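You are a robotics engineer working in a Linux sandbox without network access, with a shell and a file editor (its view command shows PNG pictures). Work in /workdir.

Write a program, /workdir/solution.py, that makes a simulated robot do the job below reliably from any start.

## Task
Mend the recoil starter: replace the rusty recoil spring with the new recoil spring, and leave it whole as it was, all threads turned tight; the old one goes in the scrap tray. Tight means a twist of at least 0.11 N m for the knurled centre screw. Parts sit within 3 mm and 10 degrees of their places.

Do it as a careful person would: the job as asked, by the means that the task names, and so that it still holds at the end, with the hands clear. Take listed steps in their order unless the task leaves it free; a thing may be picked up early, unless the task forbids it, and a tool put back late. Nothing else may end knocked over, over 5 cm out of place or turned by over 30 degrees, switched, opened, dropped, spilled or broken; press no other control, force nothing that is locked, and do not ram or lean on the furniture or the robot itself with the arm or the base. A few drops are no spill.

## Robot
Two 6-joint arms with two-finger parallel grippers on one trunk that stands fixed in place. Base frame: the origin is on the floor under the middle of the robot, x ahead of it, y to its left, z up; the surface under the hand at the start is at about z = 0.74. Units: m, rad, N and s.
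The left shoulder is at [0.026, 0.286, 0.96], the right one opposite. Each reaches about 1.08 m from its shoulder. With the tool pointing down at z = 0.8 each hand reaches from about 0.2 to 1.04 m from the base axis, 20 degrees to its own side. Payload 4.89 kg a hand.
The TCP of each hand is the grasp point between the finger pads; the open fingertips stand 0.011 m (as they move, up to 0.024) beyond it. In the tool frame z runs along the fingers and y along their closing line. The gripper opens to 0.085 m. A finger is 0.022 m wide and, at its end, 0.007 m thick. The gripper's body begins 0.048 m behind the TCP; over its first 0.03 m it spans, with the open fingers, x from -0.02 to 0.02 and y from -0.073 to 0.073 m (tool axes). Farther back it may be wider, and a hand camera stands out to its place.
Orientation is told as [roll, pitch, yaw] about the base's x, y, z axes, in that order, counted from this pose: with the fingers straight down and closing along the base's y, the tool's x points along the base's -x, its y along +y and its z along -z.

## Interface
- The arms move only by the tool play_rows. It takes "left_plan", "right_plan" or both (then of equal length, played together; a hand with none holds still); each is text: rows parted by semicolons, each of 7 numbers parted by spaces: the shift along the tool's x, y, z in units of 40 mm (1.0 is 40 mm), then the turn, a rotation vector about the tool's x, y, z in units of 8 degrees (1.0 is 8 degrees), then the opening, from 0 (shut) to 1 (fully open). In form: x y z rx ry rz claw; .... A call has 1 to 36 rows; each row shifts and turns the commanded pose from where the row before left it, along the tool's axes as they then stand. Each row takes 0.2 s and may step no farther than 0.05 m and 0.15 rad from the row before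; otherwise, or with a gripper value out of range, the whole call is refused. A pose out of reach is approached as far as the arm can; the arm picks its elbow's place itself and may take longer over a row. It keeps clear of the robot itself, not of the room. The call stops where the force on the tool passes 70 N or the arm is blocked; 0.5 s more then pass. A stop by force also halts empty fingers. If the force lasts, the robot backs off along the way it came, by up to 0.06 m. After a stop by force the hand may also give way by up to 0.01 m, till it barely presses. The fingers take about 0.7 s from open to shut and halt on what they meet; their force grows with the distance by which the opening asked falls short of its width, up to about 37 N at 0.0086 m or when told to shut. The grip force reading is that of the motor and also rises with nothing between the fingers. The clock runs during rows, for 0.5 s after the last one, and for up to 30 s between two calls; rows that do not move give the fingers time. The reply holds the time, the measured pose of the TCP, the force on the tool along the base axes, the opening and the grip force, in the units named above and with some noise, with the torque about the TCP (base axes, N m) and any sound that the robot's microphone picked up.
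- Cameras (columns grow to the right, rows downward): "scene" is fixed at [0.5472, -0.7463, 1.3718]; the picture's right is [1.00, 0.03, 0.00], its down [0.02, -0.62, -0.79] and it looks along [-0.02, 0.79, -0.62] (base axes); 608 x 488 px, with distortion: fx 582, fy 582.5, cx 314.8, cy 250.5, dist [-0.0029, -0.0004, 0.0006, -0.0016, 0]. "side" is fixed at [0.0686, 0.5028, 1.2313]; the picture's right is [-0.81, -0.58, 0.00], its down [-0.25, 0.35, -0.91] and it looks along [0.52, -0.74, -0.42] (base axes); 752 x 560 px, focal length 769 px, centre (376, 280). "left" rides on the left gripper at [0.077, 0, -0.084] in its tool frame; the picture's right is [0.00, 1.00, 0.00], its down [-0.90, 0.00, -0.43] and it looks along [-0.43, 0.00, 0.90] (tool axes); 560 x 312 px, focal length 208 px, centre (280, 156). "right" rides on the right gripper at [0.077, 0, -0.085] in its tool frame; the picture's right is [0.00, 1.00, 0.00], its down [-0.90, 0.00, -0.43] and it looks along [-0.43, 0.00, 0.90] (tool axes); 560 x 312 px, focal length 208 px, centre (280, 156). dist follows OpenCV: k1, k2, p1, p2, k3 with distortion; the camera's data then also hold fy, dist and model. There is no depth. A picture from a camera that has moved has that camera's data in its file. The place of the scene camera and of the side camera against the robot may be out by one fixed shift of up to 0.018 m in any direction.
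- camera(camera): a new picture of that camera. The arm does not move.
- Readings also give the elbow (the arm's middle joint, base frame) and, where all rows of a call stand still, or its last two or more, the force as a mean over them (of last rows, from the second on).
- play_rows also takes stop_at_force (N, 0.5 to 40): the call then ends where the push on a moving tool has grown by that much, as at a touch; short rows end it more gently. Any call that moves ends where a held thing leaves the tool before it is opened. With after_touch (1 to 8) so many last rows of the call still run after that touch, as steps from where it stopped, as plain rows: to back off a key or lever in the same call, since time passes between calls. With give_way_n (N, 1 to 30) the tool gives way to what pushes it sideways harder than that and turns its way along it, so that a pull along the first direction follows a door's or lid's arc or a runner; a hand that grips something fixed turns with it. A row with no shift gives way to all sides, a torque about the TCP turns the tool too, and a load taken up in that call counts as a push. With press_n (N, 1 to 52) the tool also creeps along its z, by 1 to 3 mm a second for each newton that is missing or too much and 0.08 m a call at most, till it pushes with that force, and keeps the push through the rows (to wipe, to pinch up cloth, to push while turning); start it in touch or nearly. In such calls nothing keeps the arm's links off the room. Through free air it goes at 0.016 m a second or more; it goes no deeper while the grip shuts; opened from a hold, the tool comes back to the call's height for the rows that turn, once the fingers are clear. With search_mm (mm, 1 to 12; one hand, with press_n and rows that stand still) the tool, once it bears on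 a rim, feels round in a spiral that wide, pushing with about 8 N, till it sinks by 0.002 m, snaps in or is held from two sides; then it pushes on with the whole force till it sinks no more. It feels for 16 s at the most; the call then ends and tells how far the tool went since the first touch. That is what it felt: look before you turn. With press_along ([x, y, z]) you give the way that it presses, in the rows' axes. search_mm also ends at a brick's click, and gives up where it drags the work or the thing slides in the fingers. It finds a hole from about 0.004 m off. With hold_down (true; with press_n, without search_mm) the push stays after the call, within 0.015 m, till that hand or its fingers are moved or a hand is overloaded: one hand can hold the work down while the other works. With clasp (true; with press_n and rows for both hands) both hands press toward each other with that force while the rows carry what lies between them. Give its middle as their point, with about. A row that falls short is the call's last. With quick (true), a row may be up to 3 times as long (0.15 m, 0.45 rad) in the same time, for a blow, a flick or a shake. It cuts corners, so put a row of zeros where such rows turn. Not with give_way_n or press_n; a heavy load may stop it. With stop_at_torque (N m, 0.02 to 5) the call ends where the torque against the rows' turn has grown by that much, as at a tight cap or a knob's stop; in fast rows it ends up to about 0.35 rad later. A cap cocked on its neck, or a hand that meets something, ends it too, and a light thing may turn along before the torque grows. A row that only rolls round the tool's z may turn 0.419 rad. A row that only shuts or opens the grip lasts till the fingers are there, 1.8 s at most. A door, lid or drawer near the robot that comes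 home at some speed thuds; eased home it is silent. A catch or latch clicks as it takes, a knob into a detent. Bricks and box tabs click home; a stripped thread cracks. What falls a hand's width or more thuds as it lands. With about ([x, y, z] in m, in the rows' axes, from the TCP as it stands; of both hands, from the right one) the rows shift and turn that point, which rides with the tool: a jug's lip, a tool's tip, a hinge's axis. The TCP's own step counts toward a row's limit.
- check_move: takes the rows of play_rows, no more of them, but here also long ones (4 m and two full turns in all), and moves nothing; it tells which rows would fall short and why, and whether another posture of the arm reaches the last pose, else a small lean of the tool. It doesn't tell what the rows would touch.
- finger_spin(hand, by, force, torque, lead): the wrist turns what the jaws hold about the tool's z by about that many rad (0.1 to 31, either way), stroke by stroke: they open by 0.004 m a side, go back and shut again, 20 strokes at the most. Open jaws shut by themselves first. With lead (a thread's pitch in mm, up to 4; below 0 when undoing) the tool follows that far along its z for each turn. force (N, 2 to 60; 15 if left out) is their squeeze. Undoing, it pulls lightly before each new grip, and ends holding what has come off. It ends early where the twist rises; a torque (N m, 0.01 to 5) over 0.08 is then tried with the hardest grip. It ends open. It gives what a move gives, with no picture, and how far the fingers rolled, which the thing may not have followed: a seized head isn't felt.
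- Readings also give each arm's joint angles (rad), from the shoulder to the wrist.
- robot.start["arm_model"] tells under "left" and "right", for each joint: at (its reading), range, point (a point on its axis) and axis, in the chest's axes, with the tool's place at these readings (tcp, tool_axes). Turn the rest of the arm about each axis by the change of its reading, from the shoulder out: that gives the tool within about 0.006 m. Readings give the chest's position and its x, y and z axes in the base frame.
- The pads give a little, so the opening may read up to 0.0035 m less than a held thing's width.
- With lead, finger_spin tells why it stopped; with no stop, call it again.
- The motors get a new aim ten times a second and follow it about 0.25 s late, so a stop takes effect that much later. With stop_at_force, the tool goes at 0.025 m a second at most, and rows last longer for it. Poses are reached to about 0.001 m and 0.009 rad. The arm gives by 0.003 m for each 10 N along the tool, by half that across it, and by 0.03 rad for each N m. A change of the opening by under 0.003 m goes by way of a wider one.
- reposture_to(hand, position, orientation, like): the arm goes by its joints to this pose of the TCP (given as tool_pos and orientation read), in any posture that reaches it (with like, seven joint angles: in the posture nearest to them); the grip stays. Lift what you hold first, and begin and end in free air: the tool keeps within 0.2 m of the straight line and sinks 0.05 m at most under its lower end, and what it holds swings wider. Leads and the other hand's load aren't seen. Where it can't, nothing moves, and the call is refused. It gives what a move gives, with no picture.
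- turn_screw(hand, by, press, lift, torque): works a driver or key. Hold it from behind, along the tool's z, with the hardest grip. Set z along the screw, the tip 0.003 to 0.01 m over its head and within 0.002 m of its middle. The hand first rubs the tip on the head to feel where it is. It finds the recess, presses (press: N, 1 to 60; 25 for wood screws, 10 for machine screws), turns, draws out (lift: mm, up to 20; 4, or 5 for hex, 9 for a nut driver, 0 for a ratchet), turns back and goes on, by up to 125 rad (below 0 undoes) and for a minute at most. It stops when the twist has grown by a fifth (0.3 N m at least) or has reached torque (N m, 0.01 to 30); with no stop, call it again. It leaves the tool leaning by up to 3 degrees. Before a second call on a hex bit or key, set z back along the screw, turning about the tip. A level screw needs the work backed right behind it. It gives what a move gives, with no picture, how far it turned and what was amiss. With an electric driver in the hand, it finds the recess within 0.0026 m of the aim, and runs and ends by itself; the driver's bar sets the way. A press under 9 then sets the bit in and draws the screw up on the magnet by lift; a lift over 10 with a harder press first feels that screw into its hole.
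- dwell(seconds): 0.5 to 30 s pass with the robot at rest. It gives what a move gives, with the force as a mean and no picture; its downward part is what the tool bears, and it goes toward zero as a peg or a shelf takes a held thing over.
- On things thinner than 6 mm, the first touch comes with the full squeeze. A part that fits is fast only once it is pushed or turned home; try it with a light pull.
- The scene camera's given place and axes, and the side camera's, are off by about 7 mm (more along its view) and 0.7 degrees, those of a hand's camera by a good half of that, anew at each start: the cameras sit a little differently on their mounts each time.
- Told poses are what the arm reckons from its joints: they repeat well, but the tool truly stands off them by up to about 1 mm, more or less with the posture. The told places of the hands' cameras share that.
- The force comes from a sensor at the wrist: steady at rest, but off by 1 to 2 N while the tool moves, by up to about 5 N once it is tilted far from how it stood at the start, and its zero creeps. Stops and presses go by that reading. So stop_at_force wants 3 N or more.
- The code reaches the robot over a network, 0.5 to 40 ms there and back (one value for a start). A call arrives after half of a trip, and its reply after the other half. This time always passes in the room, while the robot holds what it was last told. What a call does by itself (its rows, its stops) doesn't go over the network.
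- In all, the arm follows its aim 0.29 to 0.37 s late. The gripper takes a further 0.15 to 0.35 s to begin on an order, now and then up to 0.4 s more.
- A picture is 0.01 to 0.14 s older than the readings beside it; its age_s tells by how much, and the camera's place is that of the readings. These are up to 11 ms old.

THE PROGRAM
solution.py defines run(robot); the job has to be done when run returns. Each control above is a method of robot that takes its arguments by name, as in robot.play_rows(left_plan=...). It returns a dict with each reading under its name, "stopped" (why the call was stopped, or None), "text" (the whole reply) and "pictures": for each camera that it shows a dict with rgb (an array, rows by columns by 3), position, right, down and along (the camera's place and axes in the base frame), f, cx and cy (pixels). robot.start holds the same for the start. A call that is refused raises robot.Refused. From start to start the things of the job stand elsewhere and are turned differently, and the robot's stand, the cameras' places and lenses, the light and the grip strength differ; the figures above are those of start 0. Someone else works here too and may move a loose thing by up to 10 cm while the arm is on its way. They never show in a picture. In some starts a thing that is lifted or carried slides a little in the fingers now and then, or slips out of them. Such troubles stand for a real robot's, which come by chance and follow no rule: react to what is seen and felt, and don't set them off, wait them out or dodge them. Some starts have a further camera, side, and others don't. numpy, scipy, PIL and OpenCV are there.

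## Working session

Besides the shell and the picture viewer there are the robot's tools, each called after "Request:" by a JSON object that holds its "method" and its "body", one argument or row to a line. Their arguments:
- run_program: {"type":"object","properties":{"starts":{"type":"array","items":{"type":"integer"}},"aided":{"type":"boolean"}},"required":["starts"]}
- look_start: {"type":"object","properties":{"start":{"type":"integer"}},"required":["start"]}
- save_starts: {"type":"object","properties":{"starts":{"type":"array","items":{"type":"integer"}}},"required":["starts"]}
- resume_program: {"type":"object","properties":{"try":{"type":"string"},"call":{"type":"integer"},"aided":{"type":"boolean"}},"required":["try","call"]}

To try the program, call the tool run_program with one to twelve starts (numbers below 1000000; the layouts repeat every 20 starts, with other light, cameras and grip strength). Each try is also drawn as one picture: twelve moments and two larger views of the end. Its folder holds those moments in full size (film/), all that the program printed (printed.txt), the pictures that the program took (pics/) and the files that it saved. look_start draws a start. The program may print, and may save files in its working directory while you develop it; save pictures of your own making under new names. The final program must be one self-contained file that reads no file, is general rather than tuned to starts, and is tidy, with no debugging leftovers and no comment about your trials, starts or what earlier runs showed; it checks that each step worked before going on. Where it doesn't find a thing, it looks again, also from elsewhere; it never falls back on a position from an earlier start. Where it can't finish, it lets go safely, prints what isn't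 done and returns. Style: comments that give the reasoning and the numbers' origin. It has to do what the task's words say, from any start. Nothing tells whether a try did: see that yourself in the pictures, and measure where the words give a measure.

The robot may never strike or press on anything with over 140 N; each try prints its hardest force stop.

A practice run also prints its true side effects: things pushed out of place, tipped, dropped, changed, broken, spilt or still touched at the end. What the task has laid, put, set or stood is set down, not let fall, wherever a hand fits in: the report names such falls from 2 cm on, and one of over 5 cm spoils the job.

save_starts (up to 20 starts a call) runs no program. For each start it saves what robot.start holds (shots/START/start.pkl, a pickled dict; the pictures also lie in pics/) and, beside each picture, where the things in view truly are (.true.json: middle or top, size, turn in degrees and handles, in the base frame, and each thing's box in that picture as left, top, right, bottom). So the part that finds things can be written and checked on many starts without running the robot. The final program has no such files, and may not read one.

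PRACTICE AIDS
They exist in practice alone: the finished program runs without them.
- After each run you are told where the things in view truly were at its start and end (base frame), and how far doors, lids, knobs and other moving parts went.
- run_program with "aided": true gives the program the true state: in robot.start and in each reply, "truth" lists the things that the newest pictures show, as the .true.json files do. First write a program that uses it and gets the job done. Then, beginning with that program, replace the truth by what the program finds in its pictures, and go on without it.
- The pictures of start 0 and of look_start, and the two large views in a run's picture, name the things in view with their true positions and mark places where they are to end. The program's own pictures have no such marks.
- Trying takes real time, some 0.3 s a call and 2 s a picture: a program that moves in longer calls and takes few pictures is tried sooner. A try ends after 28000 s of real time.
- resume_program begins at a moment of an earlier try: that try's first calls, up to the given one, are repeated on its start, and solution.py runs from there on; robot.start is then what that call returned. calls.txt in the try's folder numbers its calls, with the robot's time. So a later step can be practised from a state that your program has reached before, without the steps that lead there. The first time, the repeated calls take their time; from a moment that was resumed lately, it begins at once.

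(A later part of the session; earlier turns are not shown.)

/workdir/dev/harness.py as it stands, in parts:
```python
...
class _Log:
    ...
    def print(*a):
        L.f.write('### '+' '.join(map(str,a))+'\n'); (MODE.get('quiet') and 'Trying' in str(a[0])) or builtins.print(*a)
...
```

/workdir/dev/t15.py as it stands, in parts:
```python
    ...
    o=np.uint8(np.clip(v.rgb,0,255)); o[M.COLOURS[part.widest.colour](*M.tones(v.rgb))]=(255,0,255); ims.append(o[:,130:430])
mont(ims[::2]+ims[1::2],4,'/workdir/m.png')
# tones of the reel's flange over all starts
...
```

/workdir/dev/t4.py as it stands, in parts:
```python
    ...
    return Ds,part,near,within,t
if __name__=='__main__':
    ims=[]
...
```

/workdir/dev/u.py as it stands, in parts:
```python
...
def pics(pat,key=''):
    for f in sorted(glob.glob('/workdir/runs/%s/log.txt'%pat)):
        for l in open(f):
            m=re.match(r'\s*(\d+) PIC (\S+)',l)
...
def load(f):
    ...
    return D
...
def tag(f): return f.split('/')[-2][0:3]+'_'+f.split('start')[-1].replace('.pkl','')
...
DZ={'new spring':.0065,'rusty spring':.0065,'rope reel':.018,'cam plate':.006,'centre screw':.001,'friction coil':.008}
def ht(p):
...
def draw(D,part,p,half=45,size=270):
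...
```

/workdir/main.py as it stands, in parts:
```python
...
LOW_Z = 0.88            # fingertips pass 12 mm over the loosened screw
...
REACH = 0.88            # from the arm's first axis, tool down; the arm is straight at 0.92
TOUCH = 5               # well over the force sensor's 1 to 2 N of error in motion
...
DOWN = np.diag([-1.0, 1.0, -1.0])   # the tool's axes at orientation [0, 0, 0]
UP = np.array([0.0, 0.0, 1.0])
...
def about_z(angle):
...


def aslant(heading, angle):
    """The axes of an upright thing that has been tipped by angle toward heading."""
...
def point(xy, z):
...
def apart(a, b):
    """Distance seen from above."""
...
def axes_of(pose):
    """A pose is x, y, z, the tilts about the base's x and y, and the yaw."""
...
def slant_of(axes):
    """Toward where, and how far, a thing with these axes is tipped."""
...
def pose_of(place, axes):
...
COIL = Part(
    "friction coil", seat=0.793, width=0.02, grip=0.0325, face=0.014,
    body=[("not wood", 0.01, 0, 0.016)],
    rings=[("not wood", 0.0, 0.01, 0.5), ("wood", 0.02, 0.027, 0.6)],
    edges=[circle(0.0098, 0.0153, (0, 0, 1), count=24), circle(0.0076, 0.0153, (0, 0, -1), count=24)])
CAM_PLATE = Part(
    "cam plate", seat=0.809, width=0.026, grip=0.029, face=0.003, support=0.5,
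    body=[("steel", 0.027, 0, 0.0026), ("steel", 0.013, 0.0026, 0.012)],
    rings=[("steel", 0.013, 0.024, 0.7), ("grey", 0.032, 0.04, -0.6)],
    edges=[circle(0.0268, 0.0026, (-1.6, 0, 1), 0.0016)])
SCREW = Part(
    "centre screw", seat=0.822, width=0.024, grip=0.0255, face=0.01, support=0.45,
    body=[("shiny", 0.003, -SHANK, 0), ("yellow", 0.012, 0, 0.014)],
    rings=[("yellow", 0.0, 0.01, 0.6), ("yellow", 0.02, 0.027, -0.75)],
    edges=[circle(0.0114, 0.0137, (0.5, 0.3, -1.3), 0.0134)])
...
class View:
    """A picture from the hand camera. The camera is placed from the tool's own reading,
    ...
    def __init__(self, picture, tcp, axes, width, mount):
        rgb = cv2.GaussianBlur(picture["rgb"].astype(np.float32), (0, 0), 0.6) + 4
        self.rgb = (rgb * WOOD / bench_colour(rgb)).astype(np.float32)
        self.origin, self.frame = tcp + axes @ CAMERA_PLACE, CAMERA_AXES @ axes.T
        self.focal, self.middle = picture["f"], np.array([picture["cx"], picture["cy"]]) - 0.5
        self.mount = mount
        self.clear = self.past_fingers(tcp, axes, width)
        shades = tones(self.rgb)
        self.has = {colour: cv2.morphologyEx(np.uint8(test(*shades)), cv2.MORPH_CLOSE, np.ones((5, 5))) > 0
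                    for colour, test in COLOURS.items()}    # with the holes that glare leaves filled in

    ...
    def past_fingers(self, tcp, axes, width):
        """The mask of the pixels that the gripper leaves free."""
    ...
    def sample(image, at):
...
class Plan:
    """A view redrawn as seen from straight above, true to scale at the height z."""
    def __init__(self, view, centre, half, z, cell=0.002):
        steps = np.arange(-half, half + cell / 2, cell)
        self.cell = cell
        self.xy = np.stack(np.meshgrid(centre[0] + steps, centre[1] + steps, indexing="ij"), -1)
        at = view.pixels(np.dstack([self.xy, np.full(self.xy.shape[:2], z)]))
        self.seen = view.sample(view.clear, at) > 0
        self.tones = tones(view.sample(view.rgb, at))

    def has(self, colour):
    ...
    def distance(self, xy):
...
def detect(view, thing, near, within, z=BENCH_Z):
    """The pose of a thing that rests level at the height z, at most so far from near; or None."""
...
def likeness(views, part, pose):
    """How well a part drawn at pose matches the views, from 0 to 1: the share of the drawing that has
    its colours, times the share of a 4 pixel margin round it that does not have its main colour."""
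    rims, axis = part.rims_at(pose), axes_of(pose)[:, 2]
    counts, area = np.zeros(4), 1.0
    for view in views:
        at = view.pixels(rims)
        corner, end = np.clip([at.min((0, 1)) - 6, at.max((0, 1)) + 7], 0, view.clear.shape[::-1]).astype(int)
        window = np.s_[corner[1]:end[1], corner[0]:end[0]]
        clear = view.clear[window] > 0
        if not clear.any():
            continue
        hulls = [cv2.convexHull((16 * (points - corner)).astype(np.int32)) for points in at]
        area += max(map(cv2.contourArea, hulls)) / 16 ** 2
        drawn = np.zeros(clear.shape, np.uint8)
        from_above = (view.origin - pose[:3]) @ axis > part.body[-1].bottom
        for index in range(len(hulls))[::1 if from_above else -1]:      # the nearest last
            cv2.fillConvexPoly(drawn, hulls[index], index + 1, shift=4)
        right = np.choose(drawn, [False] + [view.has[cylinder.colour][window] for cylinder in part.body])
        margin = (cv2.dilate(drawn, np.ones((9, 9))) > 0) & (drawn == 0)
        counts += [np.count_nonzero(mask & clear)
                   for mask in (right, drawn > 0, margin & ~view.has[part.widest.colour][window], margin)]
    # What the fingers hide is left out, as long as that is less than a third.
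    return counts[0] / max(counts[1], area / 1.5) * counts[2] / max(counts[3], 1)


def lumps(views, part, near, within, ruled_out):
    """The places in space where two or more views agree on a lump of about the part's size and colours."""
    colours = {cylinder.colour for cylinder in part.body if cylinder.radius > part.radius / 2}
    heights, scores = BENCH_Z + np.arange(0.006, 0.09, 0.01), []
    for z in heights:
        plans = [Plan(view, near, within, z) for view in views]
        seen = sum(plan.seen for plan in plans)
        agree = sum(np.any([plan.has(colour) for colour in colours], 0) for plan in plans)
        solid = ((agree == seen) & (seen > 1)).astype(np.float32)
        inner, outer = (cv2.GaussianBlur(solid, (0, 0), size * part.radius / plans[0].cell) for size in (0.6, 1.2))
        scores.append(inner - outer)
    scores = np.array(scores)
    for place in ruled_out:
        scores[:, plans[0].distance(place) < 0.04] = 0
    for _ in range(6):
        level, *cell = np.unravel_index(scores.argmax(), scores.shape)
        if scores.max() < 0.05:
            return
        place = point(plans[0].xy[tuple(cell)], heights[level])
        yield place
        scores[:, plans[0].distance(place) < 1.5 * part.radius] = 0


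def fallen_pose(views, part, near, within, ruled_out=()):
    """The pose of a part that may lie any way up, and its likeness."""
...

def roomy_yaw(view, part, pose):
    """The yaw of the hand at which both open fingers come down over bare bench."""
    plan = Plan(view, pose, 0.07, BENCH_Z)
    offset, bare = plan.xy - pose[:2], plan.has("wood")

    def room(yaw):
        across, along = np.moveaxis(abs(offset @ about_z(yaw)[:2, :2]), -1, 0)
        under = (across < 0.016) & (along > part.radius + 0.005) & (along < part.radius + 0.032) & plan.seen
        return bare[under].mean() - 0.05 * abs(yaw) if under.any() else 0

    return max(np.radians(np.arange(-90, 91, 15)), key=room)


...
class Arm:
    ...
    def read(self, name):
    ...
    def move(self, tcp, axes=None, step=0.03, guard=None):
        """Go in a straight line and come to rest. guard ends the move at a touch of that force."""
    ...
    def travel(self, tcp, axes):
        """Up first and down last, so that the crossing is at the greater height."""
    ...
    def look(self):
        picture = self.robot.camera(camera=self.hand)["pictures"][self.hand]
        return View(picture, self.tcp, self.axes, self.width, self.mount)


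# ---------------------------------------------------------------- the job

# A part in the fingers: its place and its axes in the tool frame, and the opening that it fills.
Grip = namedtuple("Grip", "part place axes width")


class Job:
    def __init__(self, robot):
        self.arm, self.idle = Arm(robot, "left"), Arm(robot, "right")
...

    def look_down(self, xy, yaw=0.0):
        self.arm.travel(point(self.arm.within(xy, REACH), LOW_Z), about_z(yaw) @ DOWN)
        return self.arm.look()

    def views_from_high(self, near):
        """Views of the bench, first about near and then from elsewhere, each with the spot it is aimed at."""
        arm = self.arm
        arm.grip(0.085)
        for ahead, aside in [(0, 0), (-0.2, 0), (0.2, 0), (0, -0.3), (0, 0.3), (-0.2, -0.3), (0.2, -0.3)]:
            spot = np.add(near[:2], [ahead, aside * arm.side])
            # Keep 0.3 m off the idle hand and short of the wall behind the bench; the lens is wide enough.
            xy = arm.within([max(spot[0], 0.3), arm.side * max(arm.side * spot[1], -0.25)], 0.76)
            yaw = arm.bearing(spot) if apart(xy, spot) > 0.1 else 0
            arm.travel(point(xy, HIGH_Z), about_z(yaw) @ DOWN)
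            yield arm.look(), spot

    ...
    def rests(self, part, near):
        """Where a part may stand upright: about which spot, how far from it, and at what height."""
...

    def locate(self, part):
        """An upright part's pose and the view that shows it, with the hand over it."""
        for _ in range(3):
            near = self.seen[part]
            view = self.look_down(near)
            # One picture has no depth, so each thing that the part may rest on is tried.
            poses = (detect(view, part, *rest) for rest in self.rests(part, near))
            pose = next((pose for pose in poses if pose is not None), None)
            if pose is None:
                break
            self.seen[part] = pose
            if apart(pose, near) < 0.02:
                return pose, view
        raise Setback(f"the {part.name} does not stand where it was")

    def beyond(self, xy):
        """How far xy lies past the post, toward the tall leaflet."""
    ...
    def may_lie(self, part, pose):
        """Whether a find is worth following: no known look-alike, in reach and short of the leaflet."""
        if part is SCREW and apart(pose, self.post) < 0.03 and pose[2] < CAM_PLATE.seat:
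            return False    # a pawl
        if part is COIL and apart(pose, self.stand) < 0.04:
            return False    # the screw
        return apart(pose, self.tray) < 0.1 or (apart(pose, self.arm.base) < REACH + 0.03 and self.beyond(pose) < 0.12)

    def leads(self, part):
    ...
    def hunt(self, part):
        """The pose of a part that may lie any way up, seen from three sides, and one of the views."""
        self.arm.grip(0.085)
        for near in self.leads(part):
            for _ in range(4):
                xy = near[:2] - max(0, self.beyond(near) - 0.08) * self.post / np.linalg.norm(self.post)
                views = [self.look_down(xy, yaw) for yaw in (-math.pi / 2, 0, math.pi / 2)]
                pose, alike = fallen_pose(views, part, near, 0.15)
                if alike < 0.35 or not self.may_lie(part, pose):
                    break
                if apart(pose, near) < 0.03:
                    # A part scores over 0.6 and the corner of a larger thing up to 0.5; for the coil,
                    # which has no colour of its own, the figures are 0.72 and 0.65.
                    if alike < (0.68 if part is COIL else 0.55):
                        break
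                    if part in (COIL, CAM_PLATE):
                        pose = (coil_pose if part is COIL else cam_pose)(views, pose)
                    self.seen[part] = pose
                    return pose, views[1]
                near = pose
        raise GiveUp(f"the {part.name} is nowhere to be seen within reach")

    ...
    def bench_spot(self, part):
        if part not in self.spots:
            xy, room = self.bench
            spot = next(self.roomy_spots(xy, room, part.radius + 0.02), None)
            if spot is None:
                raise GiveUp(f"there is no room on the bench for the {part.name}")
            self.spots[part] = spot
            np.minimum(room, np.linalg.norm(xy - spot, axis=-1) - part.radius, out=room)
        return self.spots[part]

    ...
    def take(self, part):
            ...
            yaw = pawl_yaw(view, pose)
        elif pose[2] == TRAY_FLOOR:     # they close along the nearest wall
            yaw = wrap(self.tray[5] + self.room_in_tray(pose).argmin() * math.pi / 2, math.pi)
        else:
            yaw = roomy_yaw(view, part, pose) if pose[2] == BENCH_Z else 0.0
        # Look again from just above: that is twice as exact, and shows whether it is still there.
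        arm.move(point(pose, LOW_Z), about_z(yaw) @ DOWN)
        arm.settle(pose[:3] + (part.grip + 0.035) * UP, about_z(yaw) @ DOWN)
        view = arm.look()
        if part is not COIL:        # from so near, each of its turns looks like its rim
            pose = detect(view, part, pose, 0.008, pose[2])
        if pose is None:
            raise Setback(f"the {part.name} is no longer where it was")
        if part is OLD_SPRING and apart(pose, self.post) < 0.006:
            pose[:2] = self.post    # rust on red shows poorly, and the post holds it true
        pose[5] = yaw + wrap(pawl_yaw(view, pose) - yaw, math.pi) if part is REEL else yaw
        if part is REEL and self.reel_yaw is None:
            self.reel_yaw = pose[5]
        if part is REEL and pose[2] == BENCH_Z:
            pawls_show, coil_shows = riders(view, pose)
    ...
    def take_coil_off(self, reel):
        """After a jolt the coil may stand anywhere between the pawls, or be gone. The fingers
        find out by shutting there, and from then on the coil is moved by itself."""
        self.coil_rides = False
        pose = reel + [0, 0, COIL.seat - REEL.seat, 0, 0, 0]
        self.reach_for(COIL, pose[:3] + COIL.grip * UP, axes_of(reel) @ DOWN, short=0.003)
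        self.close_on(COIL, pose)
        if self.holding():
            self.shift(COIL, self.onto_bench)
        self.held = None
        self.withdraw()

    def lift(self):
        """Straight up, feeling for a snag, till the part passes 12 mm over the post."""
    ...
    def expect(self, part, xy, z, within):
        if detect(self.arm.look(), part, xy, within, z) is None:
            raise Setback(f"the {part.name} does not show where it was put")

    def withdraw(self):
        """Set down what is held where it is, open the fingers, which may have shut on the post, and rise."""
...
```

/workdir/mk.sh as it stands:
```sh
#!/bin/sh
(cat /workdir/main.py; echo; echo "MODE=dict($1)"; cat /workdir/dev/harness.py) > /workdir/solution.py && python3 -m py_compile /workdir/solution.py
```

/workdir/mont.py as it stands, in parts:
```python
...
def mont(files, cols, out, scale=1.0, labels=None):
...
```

```bash
cd /workdir; cp main.py dev/main_v5.py; python - <<'E'
s=open('main.py').read()
def rep(a,b):
    global s
    assert s.count(a)==1,(s.count(a),a)
    s=s.replace(a,b)
rep('''        self.clear = self.past_fingers(tcp, axes, width)
''','''        self.clear = self.past_fingers(tcp, axes, width)
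        # Where a lamp's reflection fills both red and green, the colour cannot be told.
        self.glare = cv2.dilate(np.uint8(picture["rgb"][..., :2].min(-1) > 245), np.ones((3, 3)))
''')
rep('''        self.seen = view.sample(view.clear, at) > 0
''','''        self.seen, self.glare = view.sample(view.clear, at) > 0, view.sample(view.glare, at) > 0
''')
rep('''        margin = (cv2.dilate(drawn, np.ones((9, 9))) > 0) & (drawn == 0)
        counts += [np.count_nonzero(mask & clear)
                   for mask in (right, drawn > 0, margin & ~view.has[part.widest.colour][window], margin)]
    # What the fingers hide is left out, as long as that is less than a third.
''','''        told = right | (drawn > 0) & (view.glare[window] == 0)
        margin = (cv2.dilate(drawn, np.ones((9, 9))) > 0) & (drawn == 0)
        counts += [np.count_nonzero(mask & clear)
                   for mask in (right, told, margin & ~view.has[part.widest.colour][window], margin)]
    # What glare or the fingers hide is left out, as long as that is less than a third.
''')
rep('''        seen = sum(plan.seen for plan in plans)
        agree = sum(np.any([plan.has(colour) for colour in colours], 0) for plan in plans)
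        solid = ((agree == seen) & (seen > 1)).astype(np.float32)
''','''        agree = np.array([np.any([plan.has(colour) for colour in colours], 0) for plan in plans])
        object_ = ~agree & [plan.seen & ~plan.glare for plan in plans]
        solid = ((agree.sum(0) > 1) & ~object_.any(0)).astype(np.float32)
'''.replace('object_','differ'))
rep('''def roomy_yaw(view, part, pose):
''','''def shank_shows(view, screw):
    """Whether a screw that seems upright stands on its head. Its shank then covers a third of the brass face."""
    middle = screw[:3] + SCREW.middle * axes_of(screw)[:, 2]
    plan = Plan(view, middle, 0.008, middle[2] + SCREW.middle, cell=0.0005)
    return (plan.seen & ~plan.has("yellow") & ~plan.glare)[plan.distance(middle) < 0.008].mean() > 0.16


def screw_pose(views, rough):
    """The head has the same outline either way up, so the shank has to tell."""
    axes = axes_of(rough)
    if slant_of(axes)[1] > 0.7 or sum(shank_shows(view, rough) for view in views) < 2:
        return rough
    return pose_of(rough[:3] + SCREW.middle * (axes[:, 2] + UP), aslant(0, math.pi))


# Parts whose rough pose, from fallen_pose, needs a second test.
SECOND_TESTS = {COIL: coil_pose, CAM_PLATE: cam_pose, SCREW: screw_pose}


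def roomy_yaw(view, part, pose):
''')
rep('''                    if part in (COIL, CAM_PLATE):
                        pose = (coil_pose if part is COIL else cam_pose)(views, pose)
''','''                    if part in SECOND_TESTS:
                        pose = SECOND_TESTS[part](views, pose)
''')
rep('''    def locate(self, part):
        """An upright part's pose and the view that shows it, with the hand over it."""
        for _ in range(3):
            near = self.seen[part]
            view = self.look_down(near)
            # One picture has no depth, so each thing that the part may rest on is tried.
            poses = (detect(view, part, *rest) for rest in self.rests(part, near))
            pose = next((pose for pose in poses if pose is not None), None)
            if pose is None:
''','''    def sight(self, part, rests):
        """The pose of an upright part under the hand, or None, and the view. One picture has no depth, so each
        thing that the part may rest on is tried. Glare may hide it from one side, so the hand also turns."""
        arm = self.arm
        for view in arm.looks():
            for rest in rests:
                pose = detect(view, part, *rest)
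                if pose is not None and not (part is SCREW and shank_shows(view, pose)):
                    return pose, view
        return None, view

    def locate(self, part):
        """An upright part's pose and the view that shows it, with the hand over it."""
        for _ in range(3):
            near = self.seen[part]
            self.hover(near)
            pose, view = self.sight(part, self.rests(part, near))
            if pose is None:
'''.replace('''        arm = self.arm
        for view in arm.looks():''','''        for view in self.arm.looks():'''))
rep('''    def look_down(self, xy, yaw=0.0):
        self.arm.travel(point(self.arm.within(xy, REACH), LOW_Z), about_z(yaw) @ DOWN)
        return self.arm.look()
''','''    def hover(self, xy, yaw=0.0):
        self.arm.travel(point(self.arm.within(xy, REACH), LOW_Z), about_z(yaw) @ DOWN)

    def look_down(self, xy, yaw=0.0):
        self.hover(xy, yaw)
        return self.arm.look()
''')
rep('''        self.withdraw()
        self.look_down(self.post)
''','''        self.withdraw()
        self.hover(self.post)
''')
rep('''        return View(picture, self.tcp, self.axes, self.width, self.mount)
''','''        return View(picture, self.tcp, self.axes, self.width, self.mount)

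    def looks(self):
        """The view from here and, if another is asked for, one with the camera swung 60 mm to the side."""
        yield self.look()
        tcp, axes = self.aim
        self.move(tcp, axes @ about_z(0.8), guard=TOUCH)
        view = self.look()
        self.move(tcp, axes, guard=TOUCH)
        yield view
''')
rep('''        view = arm.look()
        if part is not COIL:        # from so near, each of its turns looks like its rim
            pose = detect(view, part, pose, 0.008, pose[2])
''','''        if part is not COIL:        # from so near, each of its turns looks like its rim
            pose, view = self.sight(part, [(pose, 0.008, pose[2])])
''')
rep("if detect(self.arm.look(), part, xy, within, z) is None:","if self.sight(part, [(xy, within, z)])[0] is None:")
rep('''        """Whether a find is worth following: no known look-alike, in reach and short of the leaflet."""''',
'''        """Whether a find is worth following: no known look-alike, in reach and no picture on the leaflet."""''')
rep('''        return apart(pose, self.tray) < 0.1 or (apart(pose, self.arm.base) < REACH + 0.03 and self.beyond(pose) < 0.12)
''','''        xy, room = self.bench
        off_leaflet = self.beyond(pose) < 0.12 or room.flat[np.linalg.norm(xy - pose[:2], axis=-1).argmin()] > 0.02
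        return apart(pose, self.tray) < 0.1 or (apart(pose, self.arm.base) < REACH + 0.03 and off_leaflet)
''')
open('main.py','w').write(s)
E
cat > dev/t21.py <<'E'
from u import *
import importlib.util
sp=importlib.util.spec_from_file_location('old','/workdir/dev/main_v5.py'); O=importlib.util.module_from_spec(sp); sp.loader.exec_module(O)
from multiprocessing import Pool
def parts(m): return {p.name:p for p in (m.SCREW,m.CAM_PLATE,m.REEL,m.OLD_SPRING,m.NEW_SPRING,m.COIL)}
def one(f):
    name,near,within,nv,t=pickle.load(open(f,'rb'))
    if within>0.2 or t is None: return None
    n=int(f[-7:-4]); d=f[:f.rindex('/')]
    cs=[c for c in sorted(glob.glob(d+'/c*.pkl')) if int(c[-7:-4])<=n][-3:]
    Ds=[pickle.load(open(c,'rb')) for c in cs]
    out=[]
    for m in (O,M):
        vs=[m.View(D['pic'],D['p'],D['R'],D['w'],D['mount']) for D in Ds]; part=parts(m)[name]
        p,a=m.fallen_pose(vs,part,near,within)
        if p is None: out.append((0,999,0)); continue
        if m is M and part is M.SCREW: p=M.screw_pose(vs,p)
        out.append((round(a,2),round(float(np.linalg.norm(p[:3]+DZ[name]*m.axes_of(p)[:,2]-t['centre']))*1e3),ht(p)[1]))
    return tag(f),name,t.get('tilt'),out
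if __name__=='__main__':
    fs=sorted(glob.glob('/workdir/runs/%s/f*.pkl'%sys.argv[1]))
    R=[r for r in Pool(2).map(one,fs) if r]
    print(len(R))
    for r in R:
        a,b=r[3]
        if abs(a[0]-b[0])>0.04 or abs(a[1]-b[1])>3 or abs(a[2]-b[2])>20: print(r)
E
cd dev; time python t21.py '0[345]*' 2>&1 | tail -50
```

```text
313
('031_1/f114', 'new spring', 0, [(np.float64(0.86), 1, 2), (np.float64(0.9), 2, 4)])
('032_17/f078', 'centre screw', 141, [(np.float64(0.79), 2, 144), (np.float64(0.82), 14, 19)])
('032_17/f084', 'centre screw', 141, [(np.float64(0.78), 3, 148), (np.float64(0.81), 14, 15)])
('032_17/f107', 'centre screw', 180, [(np.float64(0.64), 2, 174), (np.float64(0.78), 2, 174)])
('032_17/f498', 'centre screw', 90, [(np.float64(0.65), 1, 88), (np.float64(0.73), 1, 90)])
('033_4/f444', 'friction coil', 180, [(np.float64(0.97), 12, 11), (np.float64(0.96), 6, 11)])
('033_4/f481', 'friction coil', 180, [(np.float64(0.87), 3, 162), (np.float64(0.88), 3, 17)])
('035_7/f123', 'rope reel', 7, [(np.float64(0.84), 1, 8), (np.float64(0.88), 2, 8)])
('051_67/f075', 'centre screw', 180, [(np.float64(0.71), 1, 175), (np.float64(0.78), 1, 175)])
('051_67/f103', 'centre screw', 180, [(0, 999, 0), (np.float64(0.67), 1, 174)])
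('051_73/f093', 'centre screw', 173, [(np.float64(0.71), 13, 23), (np.float64(0.76), 1, 167)])
('051_76/f076', 'centre screw', 90, [(np.float64(0.73), 1, 70), (np.float64(0.79), 1, 70)])
real	6m24.588s
user	12m10.912s
sys	0m6.339s
```

```bash
cd /workdir/dev; cat > t22.py <<'E'
from u import *
ims=[]
for f in sys.argv[1:]:
    f='/workdir/runs/'+f.replace('_','_start').replace(':','/f')+'.pkl'
    name,near,within,nv,t=pickle.load(open(f,'rb'))
    n=int(f[-7:-4]); d=f[:f.rindex('/')]
    Ds=[load(c) for c in [c for c in sorted(glob.glob(d+'/c*.pkl')) if int(c[-7:-4])<=n][-3:]]
    vs=[D['v'] for D in Ds]
    p,a=M.fallen_pose(vs,M.SCREW,near,within); q=M.screw_pose(vs,p)
    print(tag(f),round(a,2),ht(p),ht(q),t['tilt'],[bool(M.shank_shows(v,p)) for v in vs])
    for D in Ds:
        ims.append(draw(D,M.SCREW,q,28,220))
    for D in Ds:
        E=dict(D); E['pic']={'rgb':D['pic']['rgb'].copy()}; E['pic']['rgb'][D['v'].glare>0]=(0,255,0)
        ims.append(draw(E,M.SCREW,q,28,220))
mont(ims,6,'/workdir/m.png')
E
python t22.py 032_17:078 032_17:107 051_67:103 051_73:093
```

```text
032_17/f078 0.82 (115, 19) (115, 19) 141 [True, False, False]
032_17/f107 0.78 (-2, 174) (-2, 174) 180 [True, True, False]
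051_67/f103 0.67 (3, 174) (3, 174) 180 [True, True, False]
051_73/f093 0.76 (4, 167) (4, 167) 173 [False, True, True]
```

View /workdir/m.png

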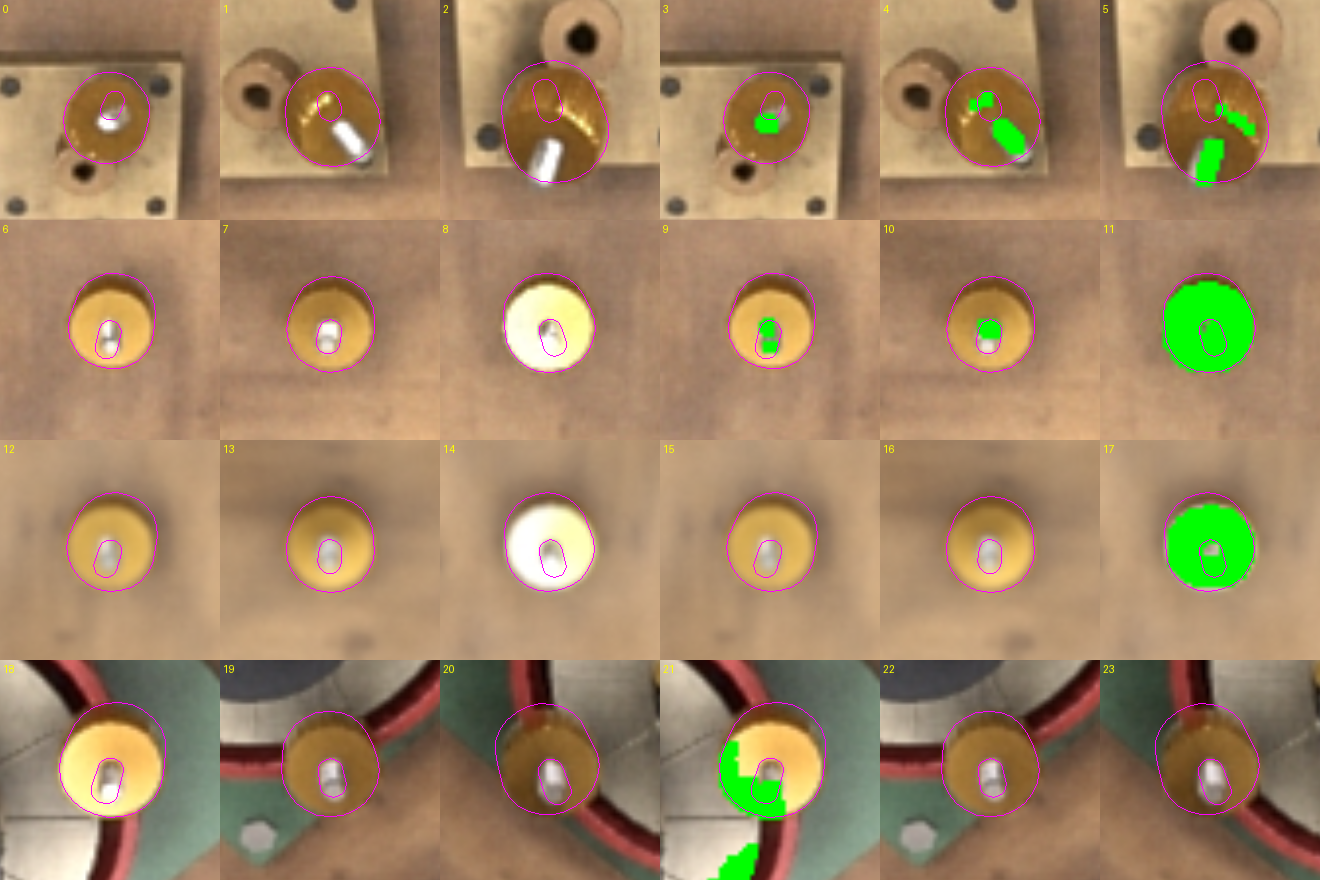

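```bash
cd /workdir; python - <<'E'
s=open('main.py').read()
def rep(a,b):
    global s
    assert s.count(a)==1,(s.count(a),a)
    s=s.replace(a,b)
rep('''        # Where a lamp's reflection fills both red and green, the colour cannot be told.
        self.glare = cv2.dilate(np.uint8(picture["rgb"][..., :2].min(-1) > 245), np.ones((3, 3)))
''','''        # A flat face that mirrors a lamp shows no colour. Glints under 5 pixels wide are just bare steel.
        burnt = np.uint8(picture["rgb"][..., :2].min(-1) > 245)
        self.glare = cv2.dilate(cv2.erode(burnt, np.ones((5, 5))), np.ones((9, 9)))
''')
open('main.py','w').write(s)
E
cd dev; python t22.py 032_17:078 032_17:084 032_17:107 051_67:103 051_67:069 051_73:093 050_77:080 050_77:086; cat > t23.py <<'E'
from u import *
# shank test on every upright-screw view of the normal sequence
n=0; bad=[]
for f,st in pics('0[2-5]*_start*','take>|expect'):
    D=pickle.load(open(f,'rb'))
    t={t['name']:t for t in (D['truth'] or []) if 'centre' in t}.get('knurled centre screw')
    if t is None or t.get('tilt') not in (0,1,2,178,179,180) or M.apart(t['centre'],D['p'])>0.01: continue
    v=M.View(D['pic'],D['p'],D['R'],D['w'],D['mount']); c=np.array(t['centre'])
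    p=M.detect(v,M.SCREW,c,0.008,c[2]-(0.001 if t['tilt']<90 else 0.013))
    if p is None: bad.append((tag(f),'none')); continue
    m=p[:3]+[0,0,0.007]; pl=M.Plan(v,m,0.008,m[2]+0.007,cell=0.0005)
    bad.append((tag(f),round(float((pl.seen&~pl.has('yellow')&~pl.glare)[pl.distance(m)<0.008].mean()),2),t['tilt']))
print(len(bad),[b for b in bad if b[1]=='none' or b[1]>0.02])
E
python t23.py
```

```text
032_17/f078 0.79 (-108, 144) (-108, 144) 141 [True, True, True]
032_17/f084 0.78 (-107, 148) (-107, 148) 141 [True, True, True]
032_17/f107 0.78 (-37, 173) (-37, 173) 180 [True, True, False]
051_67/f103 0.7 (-3, 174) (-3, 174) 180 [True, True, False]
051_67/f069 0.54 (128, 108) (128, 108) 180 [True, True, False]
051_73/f093 0.71 (-172, 23) (0, 180) 173 [True, True, True]
050_77/f080 0.87 (-177, 5) (-177, 5) 0 [False, False, False]
050_77/f086 0.88 (-159, 9) (-159, 9) 0 [False, False, False]
254 [('051_73/c123', 0.45, 180), ('051_73/c135', 0.43, 180)]
```

```bash
cd /workdir; sed -i 's/Its shank then covers a third of the brass face/Its shank then covers over 0.3 of the face/' main.py; awk 'length>120' main.py; ./mk.sh "drop=('centre screw',), tops=('into_stand',), phases=(0,1,0), frac=(0.015,0.05), quiet=1, steps=[0,1,2]"
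```

```text
(no output)
```

Request:
{"method": "run_program", "body": {
  "starts": [61,67,73,69,70,72,60,81],
  "aided": true
}}

```text
start 61: the program ran to its end; ended at 454 s after 145 calls; force stops 0; side effects: none; picture: runs/052_start61/film.png
truly, at the start (base frame, m): new recoil spring middle [0.64, -0.095, 0.747], turned -176.0 degrees; rope reel middle [0.71, 0.12, 0.785], turned -90.0 degrees; yellow starter pawl middle [0.71, 0.102, 0.8], turned -90.0 degrees; yellow starter pawl middle [0.71, 0.138, 0.8], turned 90.0 degrees; cam plate middle [0.71, 0.12, 0.815], turned -90.0 degrees; knurled centre screw middle [0.71, 0.12, 0.823], turned -90.0 degrees; scrap tray top [0.506, -0.076, 0.744], turned -88.0 degrees; scrap tray middle [0.506, -0.076, 0.754], turned 92.0 degrees; starter leaflet middle [0.935, 0.215, 0.873], turned -77.0 degrees
truly, at the end (base frame, m): new recoil spring middle [0.64, -0.095, 0.747], turned -176.0 degrees; rope reel middle [0.71, 0.12, 0.785], turned -90.0 degrees; yellow starter pawl middle [0.71, 0.102, 0.8], turned -86.0 degrees; yellow starter pawl middle [0.71, 0.138, 0.8], turned 90.0 degrees; friction coil middle [0.71, 0.12, 0.801], turned -90.0 degrees; cam plate middle [0.71, 0.12, 0.815], turned -90.0 degrees; knurled centre screw middle [0.699, -0.045, 0.763], turned -136.0 degrees; scrap tray top [0.506, -0.076, 0.744], turned -88.0 degrees; scrap tray middle [0.506, -0.076, 0.754], turned 92.0 degrees; starter leaflet middle [0.935, 0.215, 0.873], turned -77.0 degrees
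The starter is mended, and the rusty spring is in the scrap tray.

start 67: the program ran to its end; ended at 428 s after 135 calls; force stops 0; side effects: none; picture: runs/052_start67/film.png
truly, at the start (base frame, m): new recoil spring middle [0.473, 0.163, 0.747], turned -139.0 degrees; rope reel middle [0.66, 0.17, 0.785], turned -90.0 degrees; yellow starter pawl middle [0.66, 0.152, 0.8], turned -90.0 degrees; yellow starter pawl middle [0.66, 0.188, 0.8], turned 90.0 degrees; friction coil middle [0.66, 0.17, 0.801], turned -90.0 degrees; cam plate middle [0.66, 0.17, 0.815], turned -90.0 degrees; knurled centre screw middle [0.66, 0.17, 0.823], turned -90.0 degrees; scrap tray top [0.62, -0.135, 0.744], turned 90.0 degrees; scrap tray middle [0.62, -0.135, 0.754], turned -90.0 degrees
truly, at the end (base frame, m): new recoil spring middle [0.473, 0.163, 0.747], turned -139.0 degrees; rope reel middle [0.66, 0.17, 0.785], turned -90.0 degrees; yellow starter pawl middle [0.66, 0.152, 0.8], turned -90.0 degrees; yellow starter pawl middle [0.66, 0.189, 0.8], turned 90.0 degrees; friction coil middle [0.66, 0.17, 0.801], turned -90.0 degrees; cam plate middle [0.66, 0.17, 0.815], turned -90.0 degrees; knurled centre screw middle [0.489, 0.409, 0.752], turned 0.0 degrees; scrap tray top [0.62, -0.135, 0.744], turned 90.0 degrees; starter leaflet middle [0.931, 0.099, 0.873], turned -87.0 degrees
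Stopped: the centre screw is nowhere to be seen within reach. Not done: put the screw in its stand.

start 73: the program ran to its end; ended at 487 s after 161 calls; force stops 0; side effects: none; picture: runs/052_start73/film.png
truly, at the start (base frame, m): new recoil spring middle [0.802, -0.026, 0.747], turned -95.0 degrees; rope reel middle [0.771, 0.163, 0.785], turned -45.0 degrees; yellow starter pawl middle [0.784, 0.15, 0.8], turned -45.0 degrees; yellow starter pawl middle [0.758, 0.176, 0.8], turned 135.0 degrees; cam plate middle [0.771, 0.163, 0.815], turned -45.0 degrees; knurled centre screw middle [0.771, 0.163, 0.823], turned -45.0 degrees; scrap tray top [0.958, -0.081, 0.744], turned 135.0 degrees
truly, at the end (base frame, m): new recoil spring middle [0.802, -0.026, 0.747], turned -95.0 degrees; rope reel middle [0.771, 0.163, 0.785], turned -45.0 degrees; yellow starter pawl middle [0.784, 0.15, 0.8], turned -45.0 degrees; yellow starter pawl middle [0.757, 0.176, 0.8], turned 135.0 degrees; cam plate middle [0.771, 0.163, 0.815], turned -45.0 degrees; knurled centre screw middle [0.88, 0.039, 0.763], turned -135.0 degrees; scrap tray top [0.958, -0.081, 0.744], turned 135.0 degrees; scrap tray middle [0.958, -0.081, 0.754], turned -45.0 degrees; starter leaflet middle [0.957, 0.32, 0.873], turned -63.0 degrees
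The starter is mended, and the rusty spring is in the scrap tray.

start 69: the program ran to its end; ended at 444 s after 148 calls; force stops 0; side effects: none; picture: runs/052_start69/film.png
truly, at the start (base frame, m): new recoil spring middle [0.464, -0.01, 0.747], turned -30.0 degrees; rope reel middle [0.56, 0.17, 0.785], turned -90.0 degrees; yellow starter pawl middle [0.56, 0.152, 0.8], turned -90.0 degrees; yellow starter pawl middle [0.56, 0.188, 0.8], turned 90.0 degrees; cam plate middle [0.56, 0.17, 0.815], turned -90.0 degrees; knurled centre screw middle [0.56, 0.17, 0.823], turned -90.0 degrees; scrap tray top [0.52, -0.135, 0.744], turned 90.0 degrees; starter leaflet middle [0.791, 0.112, 0.873], turned -104.0 degrees; scrap tray middle [0.52, -0.135, 0.754], turned -90.0 degrees
truly, at the end (base frame, m): new recoil spring middle [0.464, -0.01, 0.747], turned -30.0 degrees; rope reel middle [0.56, 0.17, 0.785], turned -90.0 degrees; yellow starter pawl middle [0.56, 0.152, 0.8], turned -89.0 degrees; yellow starter pawl middle [0.56, 0.188, 0.8], turned 91.0 degrees; friction coil middle [0.56, 0.17, 0.801], turned -90.0 degrees; cam plate middle [0.56, 0.171, 0.82], turned -90.0 degrees; knurled centre screw middle [0.55, 0.005, 0.763], turned -165.0 degrees; scrap tray top [0.52, -0.135, 0.744], turned 90.0 degrees; scrap tray middle [0.52, -0.135, 0.754], turned -90.0 degrees; starter leaflet middle [0.791, 0.112, 0.873], turned -104.0 degrees; bronze pivot bush middle [0.59, -0.52, 0.757], turned -90.0 degrees; bronze pivot bush middle [0.59, -0.47, 0.757], turned -90.0 degrees; rubber damper middle [0.648, -0.52, 0.756], turned -90.0 degrees; rubber damper middle [0.648, -0.47, 0.756], turned -90.0 degrees
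The starter is mended, and the rusty spring is in the scrap tray.

start 70: the program ran to its end; ended at 468 s after 150 calls; force stops 0; side effects: none; picture: runs/052_start70/film.png
truly, at the start (base frame, m): new recoil spring middle [0.504, 0.193, 0.747], turned 23.0 degrees; rope reel middle [0.66, 0.17, 0.785], turned -90.0 degrees; yellow starter pawl middle [0.66, 0.152, 0.8], turned -90.0 degrees; yellow starter pawl middle [0.66, 0.188, 0.8], turned 90.0 degrees; cam plate middle [0.66, 0.17, 0.815], turned -90.0 degrees; knurled centre screw middle [0.66, 0.17, 0.823], turned -90.0 degrees; scrap tray top [0.62, -0.135, 0.744], turned 90.0 degrees; scrap tray middle [0.62, -0.135, 0.754], turned -90.0 degrees
truly, at the end (base frame, m): new recoil spring middle [0.504, 0.193, 0.747], turned 23.0 degrees; rope reel middle [0.66, 0.17, 0.785], turned -90.0 degrees; yellow starter pawl middle [0.66, 0.152, 0.8], turned -87.0 degrees; yellow starter pawl middle [0.66, 0.188, 0.8], turned 90.0 degrees; friction coil middle [0.66, 0.17, 0.801], turned -90.0 degrees; cam plate middle [0.66, 0.17, 0.815], turned -90.0 degrees; knurled centre screw middle [0.651, 0.005, 0.763], turned -15.0 degrees; scrap tray top [0.62, -0.135, 0.744], turned 90.0 degrees; scrap tray middle [0.62, -0.135, 0.754], turned -90.0 degrees; starter leaflet middle [0.974, 0.14, 0.873], turned -94.0 degrees
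The starter is mended, and the rusty spring is in the scrap tray.

start 72: the program ran to its end; ended at 572 s after 183 calls; force stops 0; side effects: none; picture: runs/052_start72/film.png
truly, at the start (base frame, m): new recoil spring middle [0.581, -0.032, 0.747], turned -19.0 degrees; rope reel middle [0.71, 0.12, 0.785], turned -90.0 degrees; yellow starter pawl middle [0.71, 0.102, 0.8], turned -90.0 degrees; yellow starter pawl middle [0.71, 0.138, 0.8], turned 90.0 degrees; friction coil middle [0.71, 0.12, 0.801], turned -90.0 degrees; cam plate middle [0.71, 0.12, 0.815], turned -90.0 degrees; knurled centre screw middle [0.71, 0.12, 0.823], turned -90.0 degrees; scrap tray top [0.67, -0.185, 0.744], turned 90.0 degrees; scrap tray middle [0.67, -0.185, 0.754], turned -90.0 degrees; bronze pivot bush middle [0.74, -0.52, 0.757], turned -90.0 degrees; rubber damper middle [0.798, -0.52, 0.756], turned -90.0 degrees; blue retaining cap middle [0.856, -0.52, 0.754], turned -90.0 degrees; bronze pivot bush middle [0.74, -0.57, 0.757], turned -90.0 degrees; rubber damper middle [0.798, -0.57, 0.756], turned -90.0 degrees; blue retaining cap middle [0.856, -0.57, 0.754], turned -90.0 degrees
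truly, at the end (base frame, m): new recoil spring middle [0.581, -0.032, 0.747], turned -19.0 degrees; rope reel middle [0.71, 0.12, 0.785], turned -90.0 degrees; yellow starter pawl middle [0.71, 0.102, 0.8], turned -89.0 degrees; yellow starter pawl middle [0.71, 0.138, 0.8], turned 92.0 degrees; friction coil middle [0.71, 0.12, 0.801], turned -90.0 degrees; cam plate middle [0.71, 0.12, 0.815], turned -90.0 degrees; knurled centre screw middle [0.7, -0.045, 0.763], turned -12.0 degrees; scrap tray top [0.67, -0.185, 0.744], turned 90.0 degrees; scrap tray middle [0.67, -0.185, 0.754], turned -90.0 degrees; starter leaflet middle [1.026, 0.07, 0.873], turned -102.0 degrees
The starter is mended, and the rusty spring is in the scrap tray.

start 60: the program ran to its end; ended at 572 s after 186 calls; force stops 0; side effects: none; picture: runs/052_start60/film.png
truly, at the start (base frame, m): new recoil spring middle [0.454, 0.042, 0.747], turned -13.0 degrees; rope reel middle [0.61, 0.02, 0.785], turned -90.0 degrees; yellow starter pawl middle [0.61, 0.002, 0.8], turned -90.0 degrees; yellow starter pawl middle [0.61, 0.038, 0.8], turned 90.0 degrees; friction coil middle [0.61, 0.02, 0.801], turned -90.0 degrees; cam plate middle [0.61, 0.02, 0.815], turned -90.0 degrees; knurled centre screw middle [0.61, 0.02, 0.823], turned -90.0 degrees; scrap tray top [0.57, -0.285, 0.744], turned 90.0 degrees; scrap tray middle [0.57, -0.285, 0.754], turned -90.0 degrees; starter leaflet middle [0.849, -0.085, 0.873], turned -77.0 degrees; bronze pivot bush middle [0.64, -0.62, 0.757], turned -90.0 degrees
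truly, at the end (base frame, m): new recoil spring middle [0.454, 0.042, 0.747], turned -13.0 degrees; rope reel middle [0.61, 0.02, 0.785], turned -90.0 degrees; yellow starter pawl middle [0.61, 0.002, 0.8], turned -90.0 degrees; yellow starter pawl middle [0.61, 0.038, 0.8], turned 90.0 degrees; friction coil middle [0.61, 0.02, 0.801], turned -90.0 degrees; cam plate middle [0.61, 0.02, 0.815], turned -90.0 degrees; knurled centre screw middle [0.6, -0.146, 0.763], turned 135.0 degrees; scrap tray top [0.57, -0.285, 0.744], turned 90.0 degrees; scrap tray middle [0.57, -0.285, 0.754], turned -90.0 degrees; starter leaflet middle [0.849, -0.085, 0.873], turned -77.0 degrees; bronze pivot bush middle [0.64, -0.62, 0.757], turned -90.0 degrees
The starter is mended, and the rusty spring is in the scrap tray.

start 81: the program ran to its end; ended at 694 s after 239 calls; force stops 0; side effects: none; picture: runs/052_start81/film.png
truly, at the start (base frame, m): new recoil spring middle [0.64, -0.095, 0.747], turned -176.0 degrees; rope reel middle [0.71, 0.12, 0.785], turned -90.0 degrees; yellow starter pawl middle [0.71, 0.102, 0.8], turned -90.0 degrees; cam plate middle [0.71, 0.12, 0.815], turned -90.0 degrees; knurled centre screw middle [0.71, 0.12, 0.823], turned -90.0 degrees; scrap tray top [0.506, -0.076, 0.744], turned -88.0 degrees; scrap tray middle [0.506, -0.076, 0.754], turned 92.0 degrees; starter leaflet middle [0.935, 0.215, 0.873], turned -77.0 degrees
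truly, at the end (base frame, m): new recoil spring middle [0.64, -0.095, 0.747], turned -176.0 degrees; rope reel middle [0.71, 0.12, 0.785], turned -90.0 degrees; yellow starter pawl middle [0.71, 0.102, 0.8], turned -90.0 degrees; friction coil middle [0.71, 0.12, 0.801], turned -90.0 degrees; cam plate middle [0.71, 0.121, 0.815], turned -90.0 degrees; knurled centre screw middle [0.7, -0.045, 0.763], turned -134.0 degrees; scrap tray top [0.506, -0.076, 0.744], turned -88.0 degrees; scrap tray middle [0.506, -0.076, 0.754], turned 92.0 degrees; starter leaflet middle [0.935, 0.215, 0.873], turned -77.0 degrees
The starter is mended, and the rusty spring is in the scrap tray.
```

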